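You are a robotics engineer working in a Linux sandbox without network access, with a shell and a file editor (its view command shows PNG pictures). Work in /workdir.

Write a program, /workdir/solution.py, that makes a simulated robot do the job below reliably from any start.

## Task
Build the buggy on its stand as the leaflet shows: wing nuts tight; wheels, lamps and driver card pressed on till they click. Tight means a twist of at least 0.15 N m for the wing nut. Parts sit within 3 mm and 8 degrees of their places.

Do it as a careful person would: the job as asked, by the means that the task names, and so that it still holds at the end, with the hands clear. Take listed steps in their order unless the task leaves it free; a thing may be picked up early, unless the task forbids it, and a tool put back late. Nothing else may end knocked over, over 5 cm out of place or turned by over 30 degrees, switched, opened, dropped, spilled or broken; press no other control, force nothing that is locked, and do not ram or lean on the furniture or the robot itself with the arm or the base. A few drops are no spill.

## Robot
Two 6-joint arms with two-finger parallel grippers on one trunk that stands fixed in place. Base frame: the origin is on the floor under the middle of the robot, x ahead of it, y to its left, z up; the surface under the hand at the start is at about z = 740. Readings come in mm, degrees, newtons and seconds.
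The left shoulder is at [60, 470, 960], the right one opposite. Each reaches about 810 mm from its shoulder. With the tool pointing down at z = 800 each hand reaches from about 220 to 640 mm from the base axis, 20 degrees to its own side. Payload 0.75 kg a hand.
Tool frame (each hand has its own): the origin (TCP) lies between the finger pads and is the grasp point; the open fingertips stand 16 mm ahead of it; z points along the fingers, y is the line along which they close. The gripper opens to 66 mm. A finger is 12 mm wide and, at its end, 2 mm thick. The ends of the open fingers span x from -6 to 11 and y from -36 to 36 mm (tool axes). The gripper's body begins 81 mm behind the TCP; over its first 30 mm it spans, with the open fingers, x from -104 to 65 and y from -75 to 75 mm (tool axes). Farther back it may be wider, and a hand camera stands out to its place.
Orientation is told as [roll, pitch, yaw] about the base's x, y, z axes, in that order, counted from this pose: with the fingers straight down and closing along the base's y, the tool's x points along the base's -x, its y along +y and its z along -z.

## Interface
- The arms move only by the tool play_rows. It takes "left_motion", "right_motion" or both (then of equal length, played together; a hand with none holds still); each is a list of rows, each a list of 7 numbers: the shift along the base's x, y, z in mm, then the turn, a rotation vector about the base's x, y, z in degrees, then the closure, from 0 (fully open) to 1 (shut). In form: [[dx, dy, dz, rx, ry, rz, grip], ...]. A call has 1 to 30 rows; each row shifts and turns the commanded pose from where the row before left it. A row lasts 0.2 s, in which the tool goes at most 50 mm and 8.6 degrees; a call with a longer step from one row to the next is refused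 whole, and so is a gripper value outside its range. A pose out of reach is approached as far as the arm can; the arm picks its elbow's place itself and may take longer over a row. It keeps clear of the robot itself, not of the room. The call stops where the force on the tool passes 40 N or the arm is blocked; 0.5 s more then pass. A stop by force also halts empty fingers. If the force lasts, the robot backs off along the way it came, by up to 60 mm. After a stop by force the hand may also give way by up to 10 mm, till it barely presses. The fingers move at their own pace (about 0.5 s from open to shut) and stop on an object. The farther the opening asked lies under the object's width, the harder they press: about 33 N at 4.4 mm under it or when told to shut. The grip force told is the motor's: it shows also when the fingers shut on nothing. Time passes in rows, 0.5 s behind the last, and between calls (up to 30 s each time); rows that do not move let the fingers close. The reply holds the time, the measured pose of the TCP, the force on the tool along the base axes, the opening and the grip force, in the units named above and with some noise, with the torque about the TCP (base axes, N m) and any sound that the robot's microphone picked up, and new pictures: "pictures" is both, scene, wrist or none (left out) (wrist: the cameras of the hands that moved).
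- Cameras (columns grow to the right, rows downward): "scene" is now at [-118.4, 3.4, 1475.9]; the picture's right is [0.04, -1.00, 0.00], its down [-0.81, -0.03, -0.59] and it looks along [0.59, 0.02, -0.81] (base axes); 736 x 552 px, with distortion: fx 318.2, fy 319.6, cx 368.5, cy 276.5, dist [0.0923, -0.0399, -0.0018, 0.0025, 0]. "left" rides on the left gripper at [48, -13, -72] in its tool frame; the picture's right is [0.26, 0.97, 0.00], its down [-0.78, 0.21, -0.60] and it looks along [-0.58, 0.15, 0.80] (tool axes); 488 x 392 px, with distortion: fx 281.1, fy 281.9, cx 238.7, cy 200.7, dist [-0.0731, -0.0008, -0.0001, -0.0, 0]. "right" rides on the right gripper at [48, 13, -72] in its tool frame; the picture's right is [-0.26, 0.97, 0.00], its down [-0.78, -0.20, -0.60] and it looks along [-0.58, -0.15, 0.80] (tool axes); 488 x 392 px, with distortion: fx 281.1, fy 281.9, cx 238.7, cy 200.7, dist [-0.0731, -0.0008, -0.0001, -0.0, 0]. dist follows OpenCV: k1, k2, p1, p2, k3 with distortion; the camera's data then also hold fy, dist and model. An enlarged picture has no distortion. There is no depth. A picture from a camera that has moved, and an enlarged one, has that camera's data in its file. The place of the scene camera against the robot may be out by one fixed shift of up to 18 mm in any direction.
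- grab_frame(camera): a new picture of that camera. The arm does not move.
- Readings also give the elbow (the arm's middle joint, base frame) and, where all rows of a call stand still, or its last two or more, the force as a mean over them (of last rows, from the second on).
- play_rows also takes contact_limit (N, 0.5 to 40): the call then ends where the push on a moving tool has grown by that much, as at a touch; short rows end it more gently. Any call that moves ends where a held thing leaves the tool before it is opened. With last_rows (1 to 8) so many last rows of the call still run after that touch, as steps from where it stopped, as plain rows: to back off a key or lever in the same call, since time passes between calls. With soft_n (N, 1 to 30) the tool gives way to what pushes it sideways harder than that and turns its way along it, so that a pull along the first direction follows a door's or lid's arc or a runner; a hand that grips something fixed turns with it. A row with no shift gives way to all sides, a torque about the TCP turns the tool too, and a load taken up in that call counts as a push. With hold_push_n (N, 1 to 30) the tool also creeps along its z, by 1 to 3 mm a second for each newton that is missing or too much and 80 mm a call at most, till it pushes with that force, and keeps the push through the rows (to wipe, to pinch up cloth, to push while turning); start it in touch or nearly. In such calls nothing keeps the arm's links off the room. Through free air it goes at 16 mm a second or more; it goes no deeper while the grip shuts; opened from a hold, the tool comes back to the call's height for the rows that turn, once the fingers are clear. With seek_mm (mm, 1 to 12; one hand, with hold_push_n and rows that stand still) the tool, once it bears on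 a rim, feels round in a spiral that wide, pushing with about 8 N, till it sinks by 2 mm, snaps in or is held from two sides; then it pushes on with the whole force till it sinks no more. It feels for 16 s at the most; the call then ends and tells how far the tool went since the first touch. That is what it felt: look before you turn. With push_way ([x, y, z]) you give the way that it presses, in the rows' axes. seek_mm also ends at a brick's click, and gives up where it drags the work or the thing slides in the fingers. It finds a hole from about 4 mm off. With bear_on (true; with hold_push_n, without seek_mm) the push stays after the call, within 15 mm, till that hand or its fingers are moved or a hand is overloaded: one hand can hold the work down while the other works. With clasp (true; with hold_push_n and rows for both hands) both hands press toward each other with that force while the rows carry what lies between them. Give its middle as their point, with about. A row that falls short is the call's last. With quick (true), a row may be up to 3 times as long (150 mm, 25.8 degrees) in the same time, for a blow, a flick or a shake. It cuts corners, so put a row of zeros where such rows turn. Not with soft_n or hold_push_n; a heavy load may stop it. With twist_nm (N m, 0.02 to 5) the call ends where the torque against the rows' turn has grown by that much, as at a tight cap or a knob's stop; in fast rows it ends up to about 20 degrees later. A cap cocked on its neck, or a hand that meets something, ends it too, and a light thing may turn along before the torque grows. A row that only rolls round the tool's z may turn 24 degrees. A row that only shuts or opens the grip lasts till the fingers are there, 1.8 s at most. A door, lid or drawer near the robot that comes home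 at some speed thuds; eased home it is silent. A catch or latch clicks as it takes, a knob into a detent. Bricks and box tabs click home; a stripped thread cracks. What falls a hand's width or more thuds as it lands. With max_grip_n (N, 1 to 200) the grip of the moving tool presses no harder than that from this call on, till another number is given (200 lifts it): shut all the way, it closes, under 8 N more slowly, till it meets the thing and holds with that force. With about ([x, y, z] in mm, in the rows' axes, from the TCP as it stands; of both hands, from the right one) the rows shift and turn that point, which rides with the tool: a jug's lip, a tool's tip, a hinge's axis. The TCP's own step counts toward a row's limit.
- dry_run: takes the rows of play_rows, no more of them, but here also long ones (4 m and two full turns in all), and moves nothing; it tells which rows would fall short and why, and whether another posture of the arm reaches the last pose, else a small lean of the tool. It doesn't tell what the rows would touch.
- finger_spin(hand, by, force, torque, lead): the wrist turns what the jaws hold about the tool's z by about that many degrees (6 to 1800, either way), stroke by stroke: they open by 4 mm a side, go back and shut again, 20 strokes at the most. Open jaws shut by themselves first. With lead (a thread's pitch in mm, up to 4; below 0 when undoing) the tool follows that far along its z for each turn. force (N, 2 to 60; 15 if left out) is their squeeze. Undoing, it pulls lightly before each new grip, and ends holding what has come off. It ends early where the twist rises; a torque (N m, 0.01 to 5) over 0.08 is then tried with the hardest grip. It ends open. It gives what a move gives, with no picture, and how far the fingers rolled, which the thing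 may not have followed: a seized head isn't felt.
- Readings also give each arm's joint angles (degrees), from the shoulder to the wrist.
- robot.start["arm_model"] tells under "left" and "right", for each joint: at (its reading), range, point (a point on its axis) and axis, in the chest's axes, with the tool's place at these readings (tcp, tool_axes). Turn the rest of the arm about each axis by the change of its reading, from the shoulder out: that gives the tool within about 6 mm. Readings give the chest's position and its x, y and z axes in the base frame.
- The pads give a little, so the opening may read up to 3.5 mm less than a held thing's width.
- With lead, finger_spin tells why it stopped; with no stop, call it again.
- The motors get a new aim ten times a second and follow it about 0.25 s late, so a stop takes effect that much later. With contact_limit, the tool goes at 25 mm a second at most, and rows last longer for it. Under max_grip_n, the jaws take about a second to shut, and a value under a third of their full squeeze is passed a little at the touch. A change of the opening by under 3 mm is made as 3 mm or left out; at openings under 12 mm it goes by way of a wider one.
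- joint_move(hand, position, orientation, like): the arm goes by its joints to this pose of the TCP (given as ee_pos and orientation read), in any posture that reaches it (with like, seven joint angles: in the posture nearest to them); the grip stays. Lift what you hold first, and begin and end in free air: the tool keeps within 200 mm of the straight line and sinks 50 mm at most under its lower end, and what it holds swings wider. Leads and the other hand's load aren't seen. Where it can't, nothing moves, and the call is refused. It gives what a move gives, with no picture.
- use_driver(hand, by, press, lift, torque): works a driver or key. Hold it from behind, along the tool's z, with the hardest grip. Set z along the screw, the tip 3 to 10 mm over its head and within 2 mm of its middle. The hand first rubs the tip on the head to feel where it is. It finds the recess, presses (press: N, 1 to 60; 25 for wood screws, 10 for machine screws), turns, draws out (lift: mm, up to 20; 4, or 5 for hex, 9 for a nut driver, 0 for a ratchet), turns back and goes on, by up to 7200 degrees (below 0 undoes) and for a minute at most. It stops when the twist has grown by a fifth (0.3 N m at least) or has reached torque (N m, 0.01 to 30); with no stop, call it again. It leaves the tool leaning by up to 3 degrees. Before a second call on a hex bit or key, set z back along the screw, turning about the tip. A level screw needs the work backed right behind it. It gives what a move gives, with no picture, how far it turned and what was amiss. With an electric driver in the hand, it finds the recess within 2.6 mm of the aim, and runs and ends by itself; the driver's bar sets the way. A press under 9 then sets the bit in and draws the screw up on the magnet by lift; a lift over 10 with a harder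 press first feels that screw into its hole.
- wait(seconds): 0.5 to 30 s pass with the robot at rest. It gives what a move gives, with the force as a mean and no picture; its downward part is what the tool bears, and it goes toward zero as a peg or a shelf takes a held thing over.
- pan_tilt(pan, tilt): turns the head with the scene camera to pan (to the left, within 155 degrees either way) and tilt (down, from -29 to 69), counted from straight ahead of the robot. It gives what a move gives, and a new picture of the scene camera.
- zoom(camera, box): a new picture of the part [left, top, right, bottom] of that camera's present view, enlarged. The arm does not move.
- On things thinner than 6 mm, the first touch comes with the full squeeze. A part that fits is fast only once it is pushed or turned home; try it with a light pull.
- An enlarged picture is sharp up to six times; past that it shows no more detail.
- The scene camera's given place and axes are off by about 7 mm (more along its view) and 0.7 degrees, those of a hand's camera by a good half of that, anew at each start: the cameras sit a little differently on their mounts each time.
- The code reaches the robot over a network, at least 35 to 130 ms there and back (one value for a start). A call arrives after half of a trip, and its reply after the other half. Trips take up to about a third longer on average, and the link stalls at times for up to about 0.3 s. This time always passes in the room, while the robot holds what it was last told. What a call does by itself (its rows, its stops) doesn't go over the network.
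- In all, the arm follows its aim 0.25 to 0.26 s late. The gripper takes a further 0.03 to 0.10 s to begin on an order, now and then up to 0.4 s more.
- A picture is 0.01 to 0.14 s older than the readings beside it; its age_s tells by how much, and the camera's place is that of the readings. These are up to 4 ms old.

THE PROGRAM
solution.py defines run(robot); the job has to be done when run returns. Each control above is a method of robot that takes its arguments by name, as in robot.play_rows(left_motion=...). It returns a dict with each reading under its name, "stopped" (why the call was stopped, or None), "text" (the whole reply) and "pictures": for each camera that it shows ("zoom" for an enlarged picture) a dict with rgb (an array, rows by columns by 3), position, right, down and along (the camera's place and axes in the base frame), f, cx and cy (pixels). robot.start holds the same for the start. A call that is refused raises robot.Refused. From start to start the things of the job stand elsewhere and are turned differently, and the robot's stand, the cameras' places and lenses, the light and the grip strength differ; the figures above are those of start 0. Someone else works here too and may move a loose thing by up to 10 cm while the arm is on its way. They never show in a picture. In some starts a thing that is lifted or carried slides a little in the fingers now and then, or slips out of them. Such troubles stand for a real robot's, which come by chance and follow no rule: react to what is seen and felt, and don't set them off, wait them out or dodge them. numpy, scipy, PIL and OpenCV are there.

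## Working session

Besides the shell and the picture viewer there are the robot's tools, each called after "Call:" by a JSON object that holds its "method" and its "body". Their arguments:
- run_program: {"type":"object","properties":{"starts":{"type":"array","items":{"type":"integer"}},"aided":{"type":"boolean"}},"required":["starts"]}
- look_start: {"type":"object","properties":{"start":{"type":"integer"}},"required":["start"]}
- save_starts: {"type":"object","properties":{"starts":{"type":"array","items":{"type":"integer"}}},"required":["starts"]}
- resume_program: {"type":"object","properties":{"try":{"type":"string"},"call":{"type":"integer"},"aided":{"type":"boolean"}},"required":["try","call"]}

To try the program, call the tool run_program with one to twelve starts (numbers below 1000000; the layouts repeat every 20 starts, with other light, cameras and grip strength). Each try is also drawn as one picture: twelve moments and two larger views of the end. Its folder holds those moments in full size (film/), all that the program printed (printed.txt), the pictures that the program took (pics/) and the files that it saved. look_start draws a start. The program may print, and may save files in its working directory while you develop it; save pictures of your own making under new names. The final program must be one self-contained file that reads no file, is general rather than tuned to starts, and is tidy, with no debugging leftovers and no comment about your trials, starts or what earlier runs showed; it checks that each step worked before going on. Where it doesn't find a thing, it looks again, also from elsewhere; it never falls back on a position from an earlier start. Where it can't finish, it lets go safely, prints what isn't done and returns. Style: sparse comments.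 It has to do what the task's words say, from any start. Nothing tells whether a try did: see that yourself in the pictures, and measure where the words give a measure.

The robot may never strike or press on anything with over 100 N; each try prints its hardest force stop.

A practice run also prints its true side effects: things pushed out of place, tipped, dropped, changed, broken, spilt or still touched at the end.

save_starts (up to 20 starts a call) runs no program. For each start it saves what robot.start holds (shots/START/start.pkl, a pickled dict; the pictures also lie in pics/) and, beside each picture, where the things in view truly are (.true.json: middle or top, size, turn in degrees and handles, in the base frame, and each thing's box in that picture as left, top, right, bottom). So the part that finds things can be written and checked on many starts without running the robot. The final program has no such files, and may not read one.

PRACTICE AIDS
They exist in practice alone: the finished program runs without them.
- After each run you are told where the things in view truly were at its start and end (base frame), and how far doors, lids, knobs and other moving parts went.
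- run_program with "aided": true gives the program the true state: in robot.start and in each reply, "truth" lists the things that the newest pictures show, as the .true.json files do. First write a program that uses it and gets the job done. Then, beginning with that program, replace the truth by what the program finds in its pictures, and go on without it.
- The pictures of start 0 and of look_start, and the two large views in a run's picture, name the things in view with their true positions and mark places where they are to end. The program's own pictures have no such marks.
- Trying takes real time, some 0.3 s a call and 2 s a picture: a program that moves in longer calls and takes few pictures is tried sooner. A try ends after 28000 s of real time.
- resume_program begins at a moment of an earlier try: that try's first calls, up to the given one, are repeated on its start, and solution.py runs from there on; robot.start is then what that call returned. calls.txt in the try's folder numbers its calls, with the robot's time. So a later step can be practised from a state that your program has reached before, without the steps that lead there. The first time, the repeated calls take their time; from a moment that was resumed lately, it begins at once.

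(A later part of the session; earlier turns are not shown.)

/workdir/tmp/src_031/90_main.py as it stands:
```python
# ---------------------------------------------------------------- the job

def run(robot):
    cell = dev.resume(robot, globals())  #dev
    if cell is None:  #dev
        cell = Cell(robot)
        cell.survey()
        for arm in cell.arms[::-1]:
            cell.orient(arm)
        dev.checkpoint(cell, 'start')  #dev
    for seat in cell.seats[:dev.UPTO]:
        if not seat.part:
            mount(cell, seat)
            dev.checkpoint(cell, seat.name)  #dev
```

```bash
cd /workdir && cat src/75_cell.py src/80_skills.py
```

```text
# ---------------------------------------------------------------- the workplace

KINDS = [MOTOR, WHEEL, BAR, CARD, LAMP, MAST, BATTERY, BUMPER, NUT]


class Part:
    def __init__(self, kind, T):
        self.kind, self.T, self.seat = kind, T, None

    @property
    def centre(self):
        return apply(self.T, self.kind.shape.centre)


class Cell:
    """The robot, and what is known of the things before it."""

    def __init__(self, robot):
        self.robot, self.bearings, self.chassis, self.table = robot, None, ON_STAND, np.eye(4)
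        self.parts, self.seats, self.clicks = [], make_seats(), 0
        self.failures, self.ghosts, self.landmark = [], [], None
        self.arms = [Arm(self, 'left', 1), Arm(self, 'right', -1)]
        for arm in self.arms:
            arm.hear(robot.start)
            arm.calibrate(robot.start['pictures'][arm.name])

    def call(self, name, **args):
        try:
            reply = getattr(self.robot, name)(**args)
        except self.robot.Refused as refusal:
            dev.count(None)  #dev
            raise Trouble(f'{name} was refused: {refusal}')
        dev.count(reply)  #dev
        self.clicks += any(word in str(reply.get('heard')) for word in ('snap', 'click'))
        if 'left_ee_pos' in reply:
            self.reply = reply  #dev
            for arm in self.arms:
                arm.hear(reply)
        return reply

    def other(self, arm):
        return self.arms[arm is self.arms[0]]

    def fixed(self):
        return [(BOARD, np.eye(4)), (CHASSIS, self.chassis)]

    def things(self, but=None):
        held = [but] + [arm.part for arm in self.arms]
        return self.fixed() + [(p.kind.shape, p.T) for p in self.parts if p not in held] + [(TABLE_TOP, self.table)]

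    def obstacles(self, but=None):
        return self.things(but) + [(ROOM, self.table), (TRUNK, inv(self.bearings.board()))]

    def loose(self, kind):
        return [p for p in self.parts if p.kind is kind and not p.seat]

    def overview(self):
        """A sharp view of the whole board from the head, with both arms out of the way."""
        for arm in self.arms:
            if not arm.parked:
                arm.park()
        for pan, tilt in ((3, 48), (-8, 42), (12, 54)):
            pic = self.call('pan_tilt', pan=pan, tilt=tilt)['pictures']['scene']
            whole = View(pic)
            board = mat_pose(whole)
            if board is not None:
                break
        else:
            raise Trouble('the mat is not to be seen')
        rows = (-225 + np.clip(self.table[0, 3], 0, 35), -9), (215 + max(self.table[0, 3] - 50, 0), 90)
        uv = whole.project(apply(board, [(x, y, z) for x, z in rows for y in (-560, 580)]))[0]
        lo, hi = np.maximum(uv.min(0), 0), np.minimum(uv.max(0), (whole.w, whole.h))
        size = vec(4 / 3, 1) * max(hi[1] - lo[1], (hi[0] - lo[0]) / 3.8)
        boxes = [np.r_[x, lo[1], x + size[0], min(lo[1] + size[1], whole.h)] for x in np.linspace(lo[0], hi[0] - size[0], 3)]
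        view = mosaic([self.call('zoom', camera='scene', box=[int(n) for n in b])['pictures']['zoom'] for b in boxes])
        camera, view.T = view.T, inv(board) @ view.T
        for prior in (spread(6, (0.8, 0.8, 0.6)), spread(2, 0.3)):
            view.T = inv(track([view], self.fixed(), [], vec(0, 0, 0), prior, 900).M) @ view.T
        self.notice(camera @ inv(view.T))
        return view

    def notice(self, board):
        """Takes in where the head sees the board, which may have slid since it last did."""
        if self.bearings is None:
            self.bearings = Bearings(board)
        elif norm(between(self.landmark[0], board) * (1, 1, 0, 0, 0, 4)) > 4:
            dev.note('BOARD SLID', between(self.landmark[0], board))  #dev
            self.bearings.shift(board @ inv(self.landmark[0]) @ self.landmark[1])
            behind = motion(between(np.eye(4), inv(board) @ self.landmark[0]) * (1, 1, 0, 0, 0, 1), vec(0, 0, 0))
            self.table = behind @ self.table
            for part in self.parts:
                if (abs(part.centre[:2]) > MAT).any():
                    part.T = behind @ part.T
        self.landmark = board, self.bearings.board()

    def slid(self, shift):
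        self.landmark = self.landmark[0], self.bearings.board()
        self.notice(self.landmark[0] @ pose(shift))

    def lacking(self, kind):
        return sum(s.kind is kind and not s.part for s in self.seats) - len(self.loose(kind))

    def survey(self):
        """Finds the loose parts anew."""
        view = self.overview()
        before, self.parts = self.parts, [p for p in self.parts if p.seat]
        finder = Finder(view, self.things(), vec(0, 0, 0), 750)
        for kind in KINDS:
            while self.lacking(kind):
                found = finder.find(kind, self.lacking(kind), [p for k, p in self.ghosts if k is kind])
                self.parts += [Part(kind, T) for T in found]
                if not found:
                    break
        # A part that the head does not see may still lie where a hand saw it.
        for part in before:
            others = [p.centre for p in self.parts] + [p for kind, p in self.ghosts if kind is part.kind]
            if self.lacking(part.kind) and not part.seat and all(norm(part.centre - p) > 12 for p in others):
                self.parts.append(part)
        dev.note('survey', [(n, round(s, 2)) for n, s in getattr(finder, 'last', [])], 'LACKING', [k.name for k in KINDS if self.lacking(k)])  #dev
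        dev.snap(view, self.things()[2:], self.fixed(), 'survey')  #dev

    def sweep(self):
        """Looks over the board with the hands' cameras for the parts that the head does not see."""
        for arm in self.arms[::-1]:
            for x, y in ((-150, 150), (-150, 390), (60, 440), (90, 220), (-20, 300), (120, 40)):
                point = vec(x, y * arm.side, 0)
                T = self.vantage(arm, point, 250)[0] if any(map(self.lacking, KINDS)) else None
                if T is not None:
                    arm.travel(T)
                    view = arm.look()
                    finder = Finder(view, self.things() + arm.body(), point, 190)
                    for kind in filter(self.lacking, KINDS):
                        self.parts += [Part(kind, U) for U in finder.find(kind, self.lacking(kind), least=0.55)]
                    dev.note('sweep', point, [(n, round(s, 2)) for n, s in getattr(finder, 'last', [])])  #dev
                    dev.snap(view, self.things()[2:], self.fixed() + arm.body(), 'sweep')  #dev
        if any(map(self.lacking, KINDS)):
            self.ghosts = []

    def vantage(self, arm, point, far):
        """An easy tool pose from which the hand's camera sees a point at that distance, and its cost."""
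        towards = point - inv(arm.board)[:3] @ vec(60, 470 * arm.side, 960, 1)
        bearing, sight = math.atan2(towards[1], towards[0]) / RAD, unit(TIP + Z * 25 - arm.mount[:3, 3])
        found = []
        for yaw in (bearing, bearing - 45, bearing + 45):
            for lean in (0, 15, 30, 45, 60):
                for roll in (0, 45, -45, 90, -90, 160):
                    R = about_z(yaw) @ about_y(-lean) @ DOWN @ about_z(roll)
                    T = pose(point - R @ (arm.mount[:3, 3] + sight * far), R)
                    found.append((float(strain(arm, T)) + norm(between(arm.tool, T)[3:]) / 150, len(found), T))
        for cost, _, T in sorted(found):
            if np.isfinite(cost) and clearance(apply(T, hand_points(WIDE)), self.obstacles(), 0, 20) > 15:
                return T, cost
        return None, np.inf

    def orient(self, arm):
        """Lets an arm find its bearings by the chassis."""
        for far in (260, 200, 320):
            T = self.vantage(arm, apply(self.chassis, vec(-40, 0, 0)), far)[0]
            if T is not None:
                arm.travel(T)
                if arm.look().sure and arm.look().sure:
                    return
        raise Trouble(f'the {arm.name} hand does not see the chassis')
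# ---------------------------------------------------------------- taking and leaving parts

def follow_part(cell, arm, view, part, shift, turn, search=0):
    """Refines the pose of a part that lies free, and looks for it as far round as `search`. Returns whether it is seen."""
    kind, around = part.kind, cell.things(part)

    def refine(T, shift, turn, handicap):
        prior = leeway(kind, settle(kind, T, around)[1], shift, turn)
        fit = track([view], [(kind.shape, T)], around + arm.body(), apply(T, kind.shape.centre), prior, 300)
        dev.note('part', kind.name, between(part.T, fit.M @ T), fit.quality, fit.points, handicap)  #dev
        return (fit.quality - handicap) * (fit.points > 20), fit.M @ T

    fits = [refine(part.T, shift, turn, 0)]
    if search and fits[0][0] < 0.8:
        finder = Finder(view, around + arm.body(), part.centre, search)
        for T in finder.find(kind, 1):
            fits.append(refine(T, 1, 3, 0.03 if norm(T[:3, 3] - part.T[:3, 3]) < 25 and kind.turn(part.T, T) < 100 else 0.1))
    quality, T = max(fits, key=lambda f: f[0])
    dev.snap(view, [(kind.shape, T)], around + arm.body(), 'part')  #dev
    if quality > 0.4:
        part.T = T
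    return quality > 0.4


def inspect(cell, arms, part):
    """Looks for a part from a little way off."""
    (T, _), arm = min(((cell.vantage(arm, part.centre, 220), arm) for arm in arms), key=lambda v: v[0][1])
    if T is not None:
        arm.travel(T)
        if follow_part(cell, arm, arm.look(), part, 3, 8, 150):
            return
    cell.ghosts.append((part.kind, part.centre))
    raise Trouble(f'the {part.kind.name} is not where it was')


def regain(cell, arm, part):
    """Finds a part that should lie before the hand."""
    if not follow_part(cell, arm, arm.look(), part, 3, 8, 120):
        inspect(cell, [arm], part)


def follow_load(cell, arm, view, shift=1.0, turn=3.0):
    """Refines the pose of the part in the hand. Returns whether it is seen there."""
    kind, tool, best = arm.part.kind, arm.tool, None
    for scale in (1, 4):
        prior = spread(vec(1, 0.3 / scale, 1) * shift * scale, vec(0.3, 1, 0.3) * turn * scale, tool[:3, :3])
        fit = track([view], [(kind.shape, arm.load)], cell.things() + arm.body()[:2], apply(tool, TIP), prior, 300)
        dev.note('load', between(np.eye(4), inv(tool) @ fit.M @ tool, TIP), fit.quality, fit.points)  #dev
        if best is None or fit.quality > best.quality + 0.08:
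            best = fit
        if best.quality > 0.55:
            break
    if best.quality > 0.4 and best.points > 20:
        arm.grasp = inv(best.M @ arm.load) @ tool
        return True
    return False


def follow_chassis(cell, arm, view):
    """The chassis has a little play on its stand. Returns its pose as this view shows it."""
    fitted = [p for p in cell.parts if p.seat]
    movers = [(CHASSIS, cell.chassis)] + [(p.kind.shape, p.T) for p in fitted if p.kind in (MOTOR, BAR)]
    around = [(shape, T) for shape, T in cell.things() if not any(T is U for _, U in movers)] + arm.body()
    fit = track([view], movers, around, ON_STAND[:3, 3], spread((0.5, 0.5, 0.25), (0.15, 0.15, 0.7)), 600)
    dev.note('chassis', between(ON_STAND, fit.M @ cell.chassis), fit.quality, fit.points)  #dev
    if fit.quality < 0.3:
        return cell.chassis
    seen = fit.M @ cell.chassis
    play = vec(0.6, 0.6, 0, 0, 0, 1.8)
    kept = motion(np.clip(between(ON_STAND, seen), -play, play), ON_STAND[:3, 3]) @ ON_STAND
    for part in fitted:
        part.T = kept @ inv(cell.chassis) @ part.T
    cell.chassis = kept
    return seen


def goals_of(cell, seat):
    goal = shifted(cell.chassis @ seat.T, -seat.way * seat.drop)
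    return [goal @ pose(R=R) for R in turns(Z, 15, 180 if seat.kind is NUT else 1)]


def make_plan(cell, part, seat, arm=None, near=None):
    """The first leg of a part's way to its seat or, with no seat, to a free spot on the mat."""
    def shun(arm, T, node):
        cost = sum(6 for a, U in cell.failures if a is arm and norm(between(T, U) * (1, 1, 1, 0.3, 0.3, 0.3)) < 8)
        return cost + (0 if near is None or node else min(1.5, norm(between(near, T)) / 15))

    arms, things = [arm, cell.other(arm)] if arm else cell.arms, cell.obstacles(part)
    ends = (goals_of(cell, seat), seat.way, seat.travel - seat.drop) if seat else (free_spots(part.kind, things),)
    for spare in (1.0, HELD):
        leg = Planner(part.kind, arms, things, arm and (arm.grasp, arm.width), shun, spare).plan(part.T, *ends)
        if leg:
            return leg
    return None


def pick(cell, part, seat, leg):
    """Takes a part in the way that suits its seat. Returns the leg that it has begun."""
    for _ in range(5):
        if leg is None:
            break
        arm, take, grasp = leg.arm, leg.take, inv(part.T) @ leg.take.T
        dev.note('leg', part.kind.name, arm.name, leg.cost, leg.last, 'lean', angle(take.T[:3, 2], -Z), 'open', take.opening, take.back)  #dev
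        arm.closure = 1 - take.opening / WIDE
        over = shifted(take.T, take.back * 28 + Z * 8)
        if norm(between(arm.tool, over)) > 12:
            arm.travel(over)
        regain(cell, arm, part)
        there, T = norm(between(arm.tool, over)) < 40, part.T @ grasp
        if norm(between(take.T, T)) < 8 and not there:
            # The part is there, but hidden from a hand that comes this way.
            cell.failures.append((arm, take.T))
        elif norm(between(take.T, T)) < 8:
            for spare in (1.0, HELD):
                leg.take = stance(arm, T, leg.width, [(part.kind.shape, part.T)], cell.obstacles(part), spare=spare)
                if leg.take and leg.take.cost < take.cost + 1.5:
                    pinch(cell, arm, part, leg)
                    return leg
        leg = make_plan(cell, part, seat, near=take.T)
        if leg and leg.arm is arm and norm(between(take.T, leg.take.T)) < 14 and there:
            pinch(cell, arm, part, leg)
            return leg
    raise Trouble(f'there is no way to take the {part.kind.name}')


def pinch(cell, arm, part, leg):
    take, grasp = leg.take, inv(part.T) @ leg.take.T
    arm.closure = 1 - take.opening / WIDE
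    arm.glide(shifted(take.T, take.back * 22), shifted(take.T, take.back * 9))
    if not follow_part(cell, arm, arm.look(), part, 1.2, 3):
        cell.failures.append((arm, take.T))
        raise Trouble(f'the {part.kind.name} is not where it was')
    T = part.T @ grasp
    arm.glide(shifted(T, take.back * 1.5), pace=4)
    arm.settle(T, take.back)
    dev.note('pinch off', between(T, arm.tool))  #dev
    off = apply(inv(T), apply(arm.tool, TIP)) - TIP
    arm.grip(0)
    dev.note('width', arm.opening, leg.width)  #dev
    if not leg.width - 4.5 < arm.opening < leg.width + 2.5:
        arm.grip(take.opening)
        arm.glide(shifted(arm.tool, take.back * 30))
        cell.failures.append((arm, take.T))
        raise Trouble(f'the {part.kind.name} was not caught')
    arm.part, arm.width, arm.grasp = part, leg.width, grasp @ pose(off * (1, 0, 1)) @ inv(leg.skew)
    arm.glide(shifted(arm.tool, Z * 30), pace=8)
    view = arm.look()
    follow_load(cell, arm, view, 1.5, 4)
    dev.snap(view, arm.body()[2:], cell.things() + arm.body()[:2], 'held')  #dev


def let_go(arm, stance):
    arm.part = None
    arm.grip(stance.opening)
    arm.glide(shifted(arm.tool, stance.back * 8), shifted(arm.tool, stance.back * 30), pace=8)


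def set_down(cell, arm, to, stance):
    part = arm.part
    arm.travel(shifted(to, Z * 22) @ arm.grasp)
    follow_load(cell, arm, arm.look())
    arm.glide(shifted(to, Z * 6) @ arm.grasp, shifted(to, Z * -0.5) @ arm.grasp, pace=5)
    part.T = settle(part.kind, arm.load, cell.things(part))[0]
    let_go(arm, stance)
    regain(cell, arm, part)


def put_aside(cell, arm):
    """Lays the part in the hand on a free spot, or else back where it was taken."""
    part, things = arm.part, cell.obstacles(arm.part)
    leg = Planner(part.kind, [arm], things, (arm.grasp, arm.width)).plan(part.T, free_spots(part.kind, things))
    if leg:
        return set_down(cell, arm, leg.to, leg.leave)
    return set_down(cell, arm, part.T, Stance(None, min(arm.width + 10, WIDE), Z, 0))
```

```bash
cd /workdir && cat src/81_fit.py src/82_screw.py
```

```text
# ---------------------------------------------------------------- fitting parts

class Thumb:
    """A free hand's fingertips, to push along `way` on the handiest of some points."""
    POSTURES = np.array([about_z(yaw) @ about_y(-lean) @ DOWN @ about_z(roll) for lean in (0, 12, 25, 38, 50, 62)
                         for yaw in range(0, 360 if lean else 1, 15) for roll in range(0, 360, 30)])

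    def __init__(self, cell, arms, points, way, opening=0.0, clear=4.0):
        self.way, self.opening, R = way, opening, self.POSTURES
        corners = vec(*[(x, s * (opening / 2 + 1.5), 0) for x in (-5, 5) for s in BOTH])
        past = (way @ R @ corners.T).max(1)
        T, found = np.tile(np.eye(4), (len(R), 1, 1)), []
        for rank, point in enumerate(points):
            T[:, :3, :3], T[:, :3, 3] = R, point - R @ TIP - np.outer(past, way)
            for arm in arms:
                cost = strain(arm, T) + 1.5 * (1 - R[:, :, 2] @ way) + 0.3 * past + 0.1 * rank
                found += [(cost[i], arm, T[i].copy()) for i in np.argsort(cost)[:3000 // len(points)] if np.isfinite(cost[i])]
        best, things, hand = (np.inf,), cell.obstacles(), hand_points(opening)
        for cost, arm, T in sorted(found, key=lambda f: f[0]):
            if cost > best[0]:
                break
            other, P = cell.other(arm), apply(shifted(T, -way * clear), hand)
            short = clear - clearance(P, things, HAND_SLACK, clear)
            busy = other.part or other.braced is not None
            if short < 3 and not (busy and clearance(P, other.body() + [(PALM, other.tool)], 0, 30) < 30):
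                best = min(best, (cost + 0.35 * short ** 1.5, arm, T), key=lambda b: b[0])
        if len(best) == 1:
            raise Trouble('no fingertip gets to where it has to press')
        self.arm, self.T = best[1:]
        dev.note('thumb', self.arm.name, best[0], apply(self.T, TIP), 'lean', angle(self.T[:3, 2], -Z))  #dev

    def come(self):
        arm, way, T = self.arm, self.way, self.T
        arm.closure = 1 - self.opening / WIDE
        arm.travel(shifted(T, Z * 16 - way * 14))
        arm.look()
        arm.glide(shifted(T, -way * 14), shifted(T, -way * 7), pace=6)
        arm.look()
        arm.glide(shifted(T, -way * 3), pace=4)
        arm.settle(shifted(T, -way * 2), -way)
        arm.creep(way * 3.5)
        dev.note('thumb off', between(T, arm.tool, apply(T, TIP)))  #dev

    def push(self, force):
        return self.arm.push(force, apply(self.T, TIP))

    def leave(self):
        self.arm.relax()
        self.arm.glide(shifted(self.T, -self.way * 12), shifted(self.T, Z * 18 - self.way * 16), pace=8)


def press(cell, arm, way, at, room, most):
    """Pushes ever harder till something clicks or the hand has gone on by `room`."""
    clicks, start, helper, aim = cell.clicks, apply(arm.tool, TIP), None, way
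    arm.push(way * 3, at)
    if abs(way[2]) < 0.5:
        # The board lies loose, so the other hand has to hold it against a level push.
        other, aim = cell.other(arm), way - Z / 8
        edge = TABLE_TOP.lo[0] + cell.table[0, 3]
        spots = [vec(max(at[0] + x, edge), y * other.side, 0) for x in (0, -25, 25, -50, -75) for y in (215, 180, 250, 290)]
        helper = Thumb(cell, [other], spots, -Z, clear=9)
        helper.come()
    for force in range(6, most + 1, 3):
        if helper:
            helper.push(-Z * 22 - way * (force - 6) / 2)
        stopped = arm.push(aim * force, at)
        dev.note('push', force, 'gone', apply(arm.tool, TIP) - start, 'F', arm.force, *([helper.arm.force, apply(helper.arm.tool, TIP) - apply(helper.T, TIP)] if helper else []))  #dev
        if stopped or cell.clicks > clicks or (apply(arm.tool, TIP) - start) @ way > room:
            break
    arm.relax()
    if helper:
        helper.leave()


def nearest_goal(kind, goal, T):
    """The pose nearest to T in which a part is at its goal."""
    best = max(goal @ kind.twins, key=lambda U: np.trace(U[:3, :3].T @ T[:3, :3]))
    if kind.axis is not None or kind is NUT:
        axis = best[:3, :3] @ (Z if kind is NUT else kind.axis)
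        best = motion(np.r_[0, 0, 0, axis * (between(best, T)[3:] @ axis)], best[:3, 3]) @ best
    return best


class Fitting:
    """Brings the part in an arm's hand into its seat. Heights count from where it enters, against the seat's way."""

    def __init__(self, cell, arm, seat, leg):
        self.cell, self.arm, self.seat, self.way = cell, arm, seat, seat.way
        self.goal, self.leave, self.planned = shifted(leg.to, seat.way * seat.drop), leg.leave, arm.grasp
        self.end, self.unseen, self.entered = seat.drop - seat.travel, 0, False
        inward = self.goal[:3, :3].T @ self.way
        self.keys = seat.kind.keys + inward * (seat.kind.shape.points @ inward).max()

    def at(self, height, aside=0.0):
        return shifted(self.goal, aside - self.way * (self.seat.travel + height)) @ self.arm.grasp

    @property
    def offsets(self):
        return apply(self.arm.load, self.keys) - apply(self.goal, self.keys) + self.way * self.seat.travel

    @property
    def height(self):
        return float(-self.offsets.mean(0) @ self.way)

    def state(self, tag):  #dev
        off = self.offsets  #dev
        dev.note('  ', tag, 'aside', (off - np.outer(off @ self.way, self.way)).mean(0), 'h', -off @ self.way, 'turn', between(self.goal, self.arm.load)[3:], 'F', self.arm.force)  #dev

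    def measure(self):
        cell, arm, kind = self.cell, self.arm, self.seat.kind
        view = arm.look()
        self.unseen = 0 if follow_load(cell, arm, view) else self.unseen + 1
        chassis = follow_chassis(cell, arm, view)
        self.goal = nearest_goal(kind, chassis @ self.seat.T, arm.load)
        dev.snap(view, arm.body()[2:] + [(CHASSIS, chassis)], [t for t in cell.things() if t[0] is not CHASSIS] + arm.body()[:2], 'ins')  #dev
        self.state('seen')  #dev

    def check_grasp(self):
        """A part that has slid in the fingers may no longer reach its seat."""
        arm = self.arm
        if self.unseen > 2:
            raise Trouble(f'the {self.seat.name} is not seen in the fingers')
        if norm(between(self.planned, arm.grasp, apply(arm.grasp, TIP)) * (1, 1, 1, 0.3, 0.3, 0.3)) > 3:
            T, self.planned = self.at(self.end), arm.grasp
            leave = stance(arm, T, arm.width, arm.body(T)[2:], self.cell.obstacles(), self.way, 3 - self.end, HELD)
            if leave is None:
                raise Trouble(f'the {self.seat.name} has slid in the fingers')
            self.leave = leave

    def come(self):
        self.arm.travel(shifted(self.at(8), Z * 14))
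        self.measure()

    def enter(self, depth=1.2):
        """Tries lightly, again and again, till the part has gone in by `depth`."""
        arm, way = self.arm, self.way
        rng = np.random.default_rng(len(self.cell.failures))
        for attempt in range(24):
            self.check_grasp()
            slant = arm.slant(self.goal[:3, 3], way, BOTH[attempt // 6 % 2])
            aside = np.cross(way, rng.normal(size=3)) * min(0.6, 0.03 * attempt)
            lift = [shifted(arm.tool, -way * 5)] if self.height < 3 else []
            arm.glide(*lift, self.at(0, aside - slant * 8), self.at(0, aside - slant * 4.5), pace=5)
            self.state('glide')  #dev
            if attempt % 3 == 0:
                self.measure()
            for _ in range(3):
                if self.height > 2.2:
                    arm.creep(arm.onward(aside - slant * max(1.4, self.height - 4) - self.offsets.mean(0), slant))
                    self.state('creep')  #dev
            step = arm.onward(aside - self.offsets.mean(0), slant)
            miss = self.offsets + step - aside
            if self.height > -depth and np.linalg.norm(np.cross(miss, way), axis=1).max() > self.seat.room + 0.6:
                continue
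            arm.creep(step + way * (depth + 2))
            self.state('stroke')  #dev
            if self.height < -depth:
                self.measure()
                if self.height < -depth and self.lower():
                    dev.note('ENTERED', self.seat.name, attempt)  #dev
                    self.entered = True
                    return
        self.cell.failures.append((arm, self.at(self.end)))
        raise Trouble(f'the {self.seat.name} does not go in')

    def lower(self):
        """Slides the part on as far as it goes freely. If it jams, draws it out again."""
        for beyond in (1.5, 3, 4):
            self.arm.glide(self.at(self.end - beyond), pace=4)
            self.measure()
            if self.height < self.end + (4 if self.seat.click else 1.5):
                return True
        self.arm.glide(self.at(3), pace=4)
        return False


def insert(cell, arm, seat, leg):
    part, fitting, clicks = arm.part, Fitting(cell, arm, seat, leg), cell.clicks
    fitting.come()
    try:
        fitting.enter()
        dev.checkpoint(cell, 'entered', fitting=fitting, arm=arm)  #dev
        if seat.click and cell.clicks == clicks:
            press(cell, arm, seat.way, arm.load[:3, 3], fitting.height - fitting.end + 4.5, 21)
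    except Trouble as trouble:
        # A part that has gone in, or has left the fingers here, is looked for in its seat.
        dev.note('trouble in insert', trouble)  #dev
        arm.relax()
        if arm.part and not fitting.entered:
            arm.glide(fitting.at(8), pace=4)
            raise
    part.T = nearest_goal(seat.kind, cell.chassis @ seat.T, arm.load)
    part.seat, seat.part, seat.fast = seat, part, seat.click and cell.clicks > clicks
    let_go(arm, fitting.leave)


def standing_out(cell, arm, seat, view):
    """By how much a part stands out of its seat; None if the view does not show it there."""
    part, way, best = seat.part, seat.way, None
    goal = nearest_goal(seat.kind, follow_chassis(cell, arm, view) @ seat.T, part.T)
    for out in (0, 4, 8):
        T = shifted(goal, -way * out)
        fit = track([view], [(seat.kind.shape, T)], cell.things(part) + arm.body(), T[:3, 3], spread(0.8 + abs(way), 1.5), 300)
        if best is None or fit.quality > best[0].quality + 0.06:
            best = fit, fit.M @ T
        if fit.quality > 0.6:
            break
    fit, T = best
    off = apply(T, seat.kind.keys) - apply(goal, seat.kind.keys)
    dev.note('PLACED', seat.name, between(goal, T), 'out', -off @ way, fit.quality, fit.points)  #dev
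    dev.snap(view, [(seat.kind.shape, T)], cell.things(part) + arm.body(), 'placed')  #dev
    if fit.quality > 0.4 and fit.points > 20 and np.linalg.norm(np.cross(off, way), axis=1).max() < 3:
        return float(-off.mean(0) @ way)
    return None


def examine(cell, arm, seat):
    """By how much a part stands out of its seat, seen from where the hand is and if need be from elsewhere."""
    seen = [standing_out(cell, arm, seat, arm.look())]
    for arm in (arm, cell.other(arm)):
        if seen[-1] is None or seen[-1] > 2 and len(seen) == 1 and seat.kind is not NUT:
            T = cell.vantage(arm, seat.part.centre, 170)[0]
            if T is not None:
                arm.travel(T)
                seen.append(standing_out(cell, arm, seat, arm.look()))
    seen = [out for out in seen if out is not None]
    if not seen:
        seat.part.seat, seat.part, seat.fast = None, None, False
        raise Trouble(f'the {seat.name} is not in its seat')
    return min(seen)


def press_home(cell, seat, out):
    """Presses on a part that stands out of its seat or has not clicked. Returns the arm that did."""
    kind, way, part, clicks = seat.kind, seat.way, seat.part, cell.clicks
    goal, part.T = part.T, shifted(part.T, -way * max(out, 0))
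    centre = apply(part.T, kind.keys.mean(0))
    spot = centre + way * (((apply(part.T, kind.shape.points) - centre) @ way).min() if kind is not MAST else 0)
    try:
        thumb = Thumb(cell, cell.arms, [spot + Z * -0.7 * (kind is LAMP)], way, 5.0 * (kind is LAMP))
        thumb.come()
    finally:
        part.T = goal
    press(cell, thumb.arm, way, spot, out + 8, 30 if seat.click else 9)
    thumb.leave()
    seat.fast = seat.fast or seat.click and cell.clicks > clicks
    return thumb.arm
# ---------------------------------------------------------------- wing nuts

class Spanner:
    """Turns a wing nut with the fingers as an open fork, which leans no more than the arm's reach demands."""
    GAP, END, SLACK, SWING, TWIST, PITCH = 16.0, 160.0, 42.0, 25.0, 0.32, 0.75

    def __init__(self, cell, seat):
        self.cell, self.seat, self.nut, self.idle = cell, seat, seat.part, []
        for self.lean in range(55):
            for self.arm in cell.arms:
                towards = self.nut.T[:3, 3] - apply(inv(self.arm.board), vec(60, 470 * self.arm.side, 960))
                self.R = about_z(math.atan2(towards[1], towards[0]) / RAD) @ about_y(-self.lean) @ DOWN
                if inverse(self.arm.side, self.arm.board @ self.at(90, 0, self.SWING))[1] < 594:
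                    return
        raise Trouble(f'the {seat.name} is out of reach')

    @property
    def height(self):
        return self.nut.T[2, 3] - (self.cell.chassis @ self.seat.T)[2, 3]

    @property
    def rolled(self):
        x = self.R.T @ self.arm.tool[:3, 0]
        return math.atan2(x[1], x[0]) / RAD

    @property
    def twist(self):
        """The wrist's torque, with its friction."""
        return float(-self.arm.moment @ self.arm.read[:3, 2])

    def at(self, roll, lift=0.0, swing=0.0):
        R = about_z(-swing) @ self.R @ about_z(roll)
        up = max(np.clip(self.height, 0, 6) + 4, 1.5 + 10.3 * math.sin(self.lean * RAD))
        return pose((self.cell.chassis @ self.seat.T)[:3, 3] + Z * (up + lift) - R @ TIP, R)

    def wings(self, swing=0.0):
        """The least roll at which the fork lies along the wings."""
        u = (about_z(-swing) @ self.R).T @ self.nut.T[:3, 0]
        return (math.atan2(u[1], u[0]) / RAD + self.END) % 180 - self.END

    def measure(self):
        cell, arm, nut = self.cell, self.arm, self.nut
        view, fits = arm.look(), []
        stud = (follow_chassis(cell, arm, view) @ self.seat.T)[:2, 3]
        for turn in (0, 30, -30, 60, -60, 90):
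            T = pose((*stud, nut.T[2, 3]), about_z(turn + math.atan2(nut.T[1, 0], nut.T[0, 0]) / RAD))
            fit = track([view], [(NUT.shape, T)], cell.things(nut) + arm.body(), T[:3, 3], spread((0.7, 0.7, 1.5), (1.5, 1.5, 12)), 300)
            fits.append((fit.quality, turn, fit.M @ T))
            if fit.quality > 0.62:
                break
        quality, turn, T = max(fits)
        dev.note('nut', (inv(cell.chassis) @ T)[:3, 3], 'turned', between(nut.T, T)[5], 'tilt', angle(T[:3, 2], Z), quality, len(fits))  #dev
        dev.snap(view, [(NUT.shape, T)], cell.things(nut) + arm.body(), 'nut')  #dev
        if quality < 0.45:
            raise Trouble(f'the {self.seat.name} is not seen on its stud')
        # The turns that it has made tell its height better than one picture does.
        nut.T = pose((*T[:2, 3], nut.T[2, 3] + np.clip(0.3 * (T[2, 3] - nut.T[2, 3]), -0.4, 0.25)), T[:3, :3])

    def engage(self, roll, swing, lifts):
        if abs(roll - self.rolled) > 25:
            self.arm.roll(roll - self.rolled)
        self.arm.glide(*[self.at(roll, h, swing) for h in lifts], pace=6)

    def release(self, roll, swing, turned, loaded):
        """Lifts the fork off the nut, makes it ready for the next stroke and looks at the nut."""
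        arm = self.arm
        if loaded:
            arm.grip(self.GAP + 5)
        arm.follow([arm.joints(self.at(roll - 7 * k, h, swing)) for k, h in enumerate((0, 1, 5, 11, 17), 1)], free=False)
        turned = max(0, turned - self.SLACK)
        self.nut.T = self.nut.T @ pose(-Z * self.PITCH * turned / 360, about_z(-turned))
        arm.closure = 1 - self.GAP / WIDE
        arm.sync()
        arm.roll(self.wings() - self.rolled)
        self.measure()

    def stroke(self):
        """Runs the nut down as far as the wrist goes. Returns whether it has begun to bear."""
        arm, start, near = self.arm, self.wings(), self.height < 2.2
        self.engage(start, 0, (15, 5, 0))
        rolls = np.linspace(start, self.END, int((self.END - start) / (6 if near else 7.7)) + 2)[1:]
        path = [arm.joints(self.at(roll, (start - roll) / 150)) for roll in rolls]
        stopped = arm.follow(path, free=False, twist_nm=0.12)
        dev.note('rolled', start, self.rolled, 'off', between(self.at(self.rolled), arm.tool)[:3], 'w', arm.opening, 'twist', self.twist)  #dev
        if not stopped and not near:
            self.idle.append(self.twist)
        self.release(self.rolled, 0, self.rolled - start, stopped or arm.opening > self.GAP + 0.6)
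        return bool(stopped)

    def clinch(self):
        """Swings the hand about the stud, bearing down so that the chassis keeps on its stand. Returns the twist."""
        arm, start = self.arm, self.wings(-self.SWING)
        roll = start + self.SLACK - 15
        self.engage(roll, -self.SWING, (15, 8))
        arm.settle(self.at(roll, 6, -self.SWING), Z)
        arm.creep(-Z * 4.5)
        idle = np.median(self.idle + [self.twist])
        for swing in np.linspace(-self.SWING, self.SWING, 7)[1:]:
            arm.glide(self.at(roll, (-swing - self.SWING) / 12, swing), free=False)
            twist = self.twist - idle
            dev.note('swing', swing, 'twist', twist, 'idle', idle, 'off', between(self.at(roll, 0, swing), arm.tool), 'F', arm.force, 'w', arm.opening)  #dev
            if twist > self.TWIST:
                break
        self.release(roll, swing, roll - start + swing + self.SWING, True)
        return twist

    def tighten(self):
        arm, bearing = self.arm, False
        arm.closure = 1 - self.GAP / WIDE
        arm.travel(self.at(self.wings(), 22))
        self.measure()
        for _ in range(36):
            twist = self.clinch() if bearing else 0
            if twist > self.TWIST and self.height < 3:
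                dev.note('TIGHT', twist, self.height)  #dev
                return
            bearing = 0.12 < twist <= self.TWIST or self.stroke()
        raise Trouble(f'the {self.seat.name} does not come tight')
```

```bash
cd /workdir && cat src/83_board.py src/90_main.py
```

```text
# ---------------------------------------------------------------- the board

def handhold(cell, shift):
    """The arm and the stance with which to pinch the post in front of the stand, and carry it by that shift."""
    things, found = cell.obstacles(), []
    for arm in cell.arms:
        for lean in range(22, 62, 4):
            for roll in (0, 180):
                R = about_y(-lean) @ DOWN @ about_z(roll)
                T = pose(vec(-86.2 - 5 * math.cos(lean * RAD), 0, 9) - R @ TIP, R)
                hold, end = stance(arm, T, 40, [], things, spare=HELD), shifted(T, shift)
                if hold and clearance(apply(end, hand_points(56)), things[-1:], 0, 20) > 12:
                    cost = hold.cost + float(strain(arm, T, HELD) + strain(arm, end, HELD)) + ((lean - 40) / 15) ** 2
                    found += [(cost, arm, hold)] * bool(np.isfinite(cost))
    if not found:
        raise Trouble('there is no way to take hold of the stand')
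    return min(found, key=lambda f: f[0])[1:]


def slide(cell, shift):
    """Slides the board over the table."""
    arm, hold = handhold(cell, shift)
    dev.note('slide', shift, arm.name, hold.room, 'lean', angle(hold.T[:3, 2], -Z), hold.opening, hold.back)  #dev
    arm.closure = 1 - hold.opening / WIDE
    arm.travel(shifted(hold.T, hold.back * 28 + Z * 8))
    arm.look()
    arm.glide(shifted(hold.T, hold.back * 22), shifted(hold.T, hold.back * 9))
    arm.look()
    arm.glide(shifted(hold.T, hold.back * 1.5), pace=4)
    arm.settle(hold.T, hold.back)
    arm.grip(0)
    start = arm.tool
    dev.note('hold off', between(hold.T, start), 'w', arm.opening)  #dev
    if 35 < arm.opening < 43:
        arm.glide(shifted(start, shift * 0.03), shifted(start, shift), pace=4, free=False)
        dev.note('slid', between(start, arm.tool), 'w', arm.opening, 'F', arm.force)  #dev
        arm.send([forward(arm.side, arm.q + arm.play.lead(arm.q))[0]], free=False)
    held, gone = 35 < arm.opening < 43, (arm.tool - start)[:3, 3] * (1, 1, 0)
    let_go(arm, hold)
    cell.slid(gone * held)
    if not held:
        raise Trouble('the stand was not held')


def wanted_shift(cell):
    """How the board has to slide for both arms to work at the rear of the chassis."""
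    x, y = apply(cell.arms[0].board @ ON_STAND, (55, 0, 0))[:2]
    aside = np.clip(np.clip(y, -110, 110) - y, -22 + cell.table[1, 3], 22 + cell.table[1, 3])
    off = min(abs(y + aside), 130)
    easy = 60 + min(math.sqrt(712 ** 2 - (470 + off) ** 2), math.sqrt(675 ** 2 - (470 - off) ** 2))
    return vec(np.clip(max(easy, 472) - x, cell.table[0, 3] - 140, 0), aside, 0)


def in_the_way(part):
    """Whether the board would push a part along, or might shed it, as it is drawn near."""
    x, y = part.centre[:2]
    points = apply(part.T, part.kind.shape.points)
    beside = abs(y) > MAT[1] and abs(points[:, 1]).min() < MAT[1] + 10 and x < 100
    ahead = x < 14 - MAT[0] or x < 0 and points[:, 2].min() < -2
    return not part.seat and (beside or ahead and abs(points[:, 1]).min() < MAT[1] + 10)


def draw_near(cell):
    """Draws the board toward the robot where the chassis is out of easy reach."""
    for _ in range(3):
        shift = wanted_shift(cell)
        if norm(shift) < 24:
            return
        for part in filter(in_the_way, cell.parts):
            leg = make_plan(cell, part, None)
            if leg or part.centre[0] < -MAT[0]:
                put_aside(cell, pick(cell, part, None, leg).arm)
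        slide(cell, shift)
        cell.survey()
        for arm in cell.arms:
            cell.orient(arm)
        cell.sweep()


def put_back(cell):
    """Slides the board back to near where it lay."""
    for _ in range(3):
        shift = cell.table[:3, 3]
        if norm(shift) < 25:
            return
        slide(cell, shift - X * 8)
        cell.overview()
# ---------------------------------------------------------------- the job

def choose(cell, seat):
    """The part to fetch for a seat, and the first leg of its way."""
    if not cell.loose(seat.kind):
        cell.sweep()
    goal = (cell.chassis @ seat.T)[:3, 3]
    for closely in (False, True):
        for part in sorted(cell.loose(seat.kind), key=lambda p: norm(p.centre - goal)):
            if closely:
                inspect(cell, cell.arms, part)
            leg = make_plan(cell, part, seat)
            if leg:
                return part, leg
    raise Trouble(f'no {seat.kind.name} is to be had')


def mount(cell, seat):
    """Brings a part into a seat. Returns the arm that did."""
    part, leg = choose(cell, seat)
    for _ in range(5):
        begun = pick(cell, part, seat, leg)
        arm, leg = begun.arm, make_plan(cell, part, seat, begun.arm)
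        if leg and leg.last:
            insert(cell, arm, seat, leg)
            return arm
        if begun.last or not leg:
            cell.failures.append((arm, begun.leave.T))
        if leg:
            set_down(cell, arm, leg.to, leg.leave)
        else:
            put_aside(cell, arm)
        leg = make_plan(cell, part, seat)
    raise Trouble(f'the {part.kind.name} cannot be held as its seat demands')


def fasten(cell, arm, seat):
    """Sees that the part in a seat is all the way home, and clicked or tight."""
    for _ in range(3):
        out = examine(cell, arm, seat)
        if seat.kind is NUT:
            seat.part.T = shifted(nearest_goal(NUT, cell.chassis @ seat.T, seat.part.T), Z * out)
            return Spanner(cell, seat).tighten()
        if seat.fast if seat.click else out < 2:
            return
        arm = press_home(cell, seat, out)
    raise Trouble(f'the {seat.name} does not go home')


def clear_hands(cell):
    for arm in cell.arms:
        arm.rise()
    for arm in cell.arms:
        if arm.part:
            put_aside(cell, arm)


def persist(cell, step, tries):
    """Does a step; after any trouble clears the hands, looks at the board anew and tries again."""
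    for attempt in range(tries):
        try:
            if attempt:
                clear_hands(cell)
                cell.survey()
            step()
            return True
        except (Trouble, ValueError) as trouble:
            print('trouble:', trouble)
            dev.note('TROUBLE', trouble)  #dev
    return False


def begin(cell):
    if not cell.parts:
        cell.survey()
    for arm in cell.arms[::-1]:
        cell.orient(arm)
    cell.sweep()
    dev.checkpoint(cell, 'start')  #dev


def fill(cell, seat):
    arm = cell.arms[0] if seat.part else mount(cell, seat)
    dev.checkpoint(cell, 'in ' + seat.name)  #dev
    fasten(cell, arm, seat)


def withdraw(cell):
    clear_hands(cell)
    put_back(cell)
    for arm in cell.arms:
        arm.park()


def run(robot):
    if dev.run(robot, globals()): return  #dev
    cell = Cell(robot)
    todo = list(cell.seats)
    if persist(cell, lambda: begin(cell), 3):
        persist(cell, lambda: draw_near(cell), 5)
        while todo and persist(cell, lambda: fill(cell, todo[0]), 8):
            todo.pop(0)
    if cell.bearings:
        persist(cell, lambda: withdraw(cell), 3)
    print('not done: ' + ', '.join(seat.name for seat in todo) if todo else 'the buggy is built')
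```

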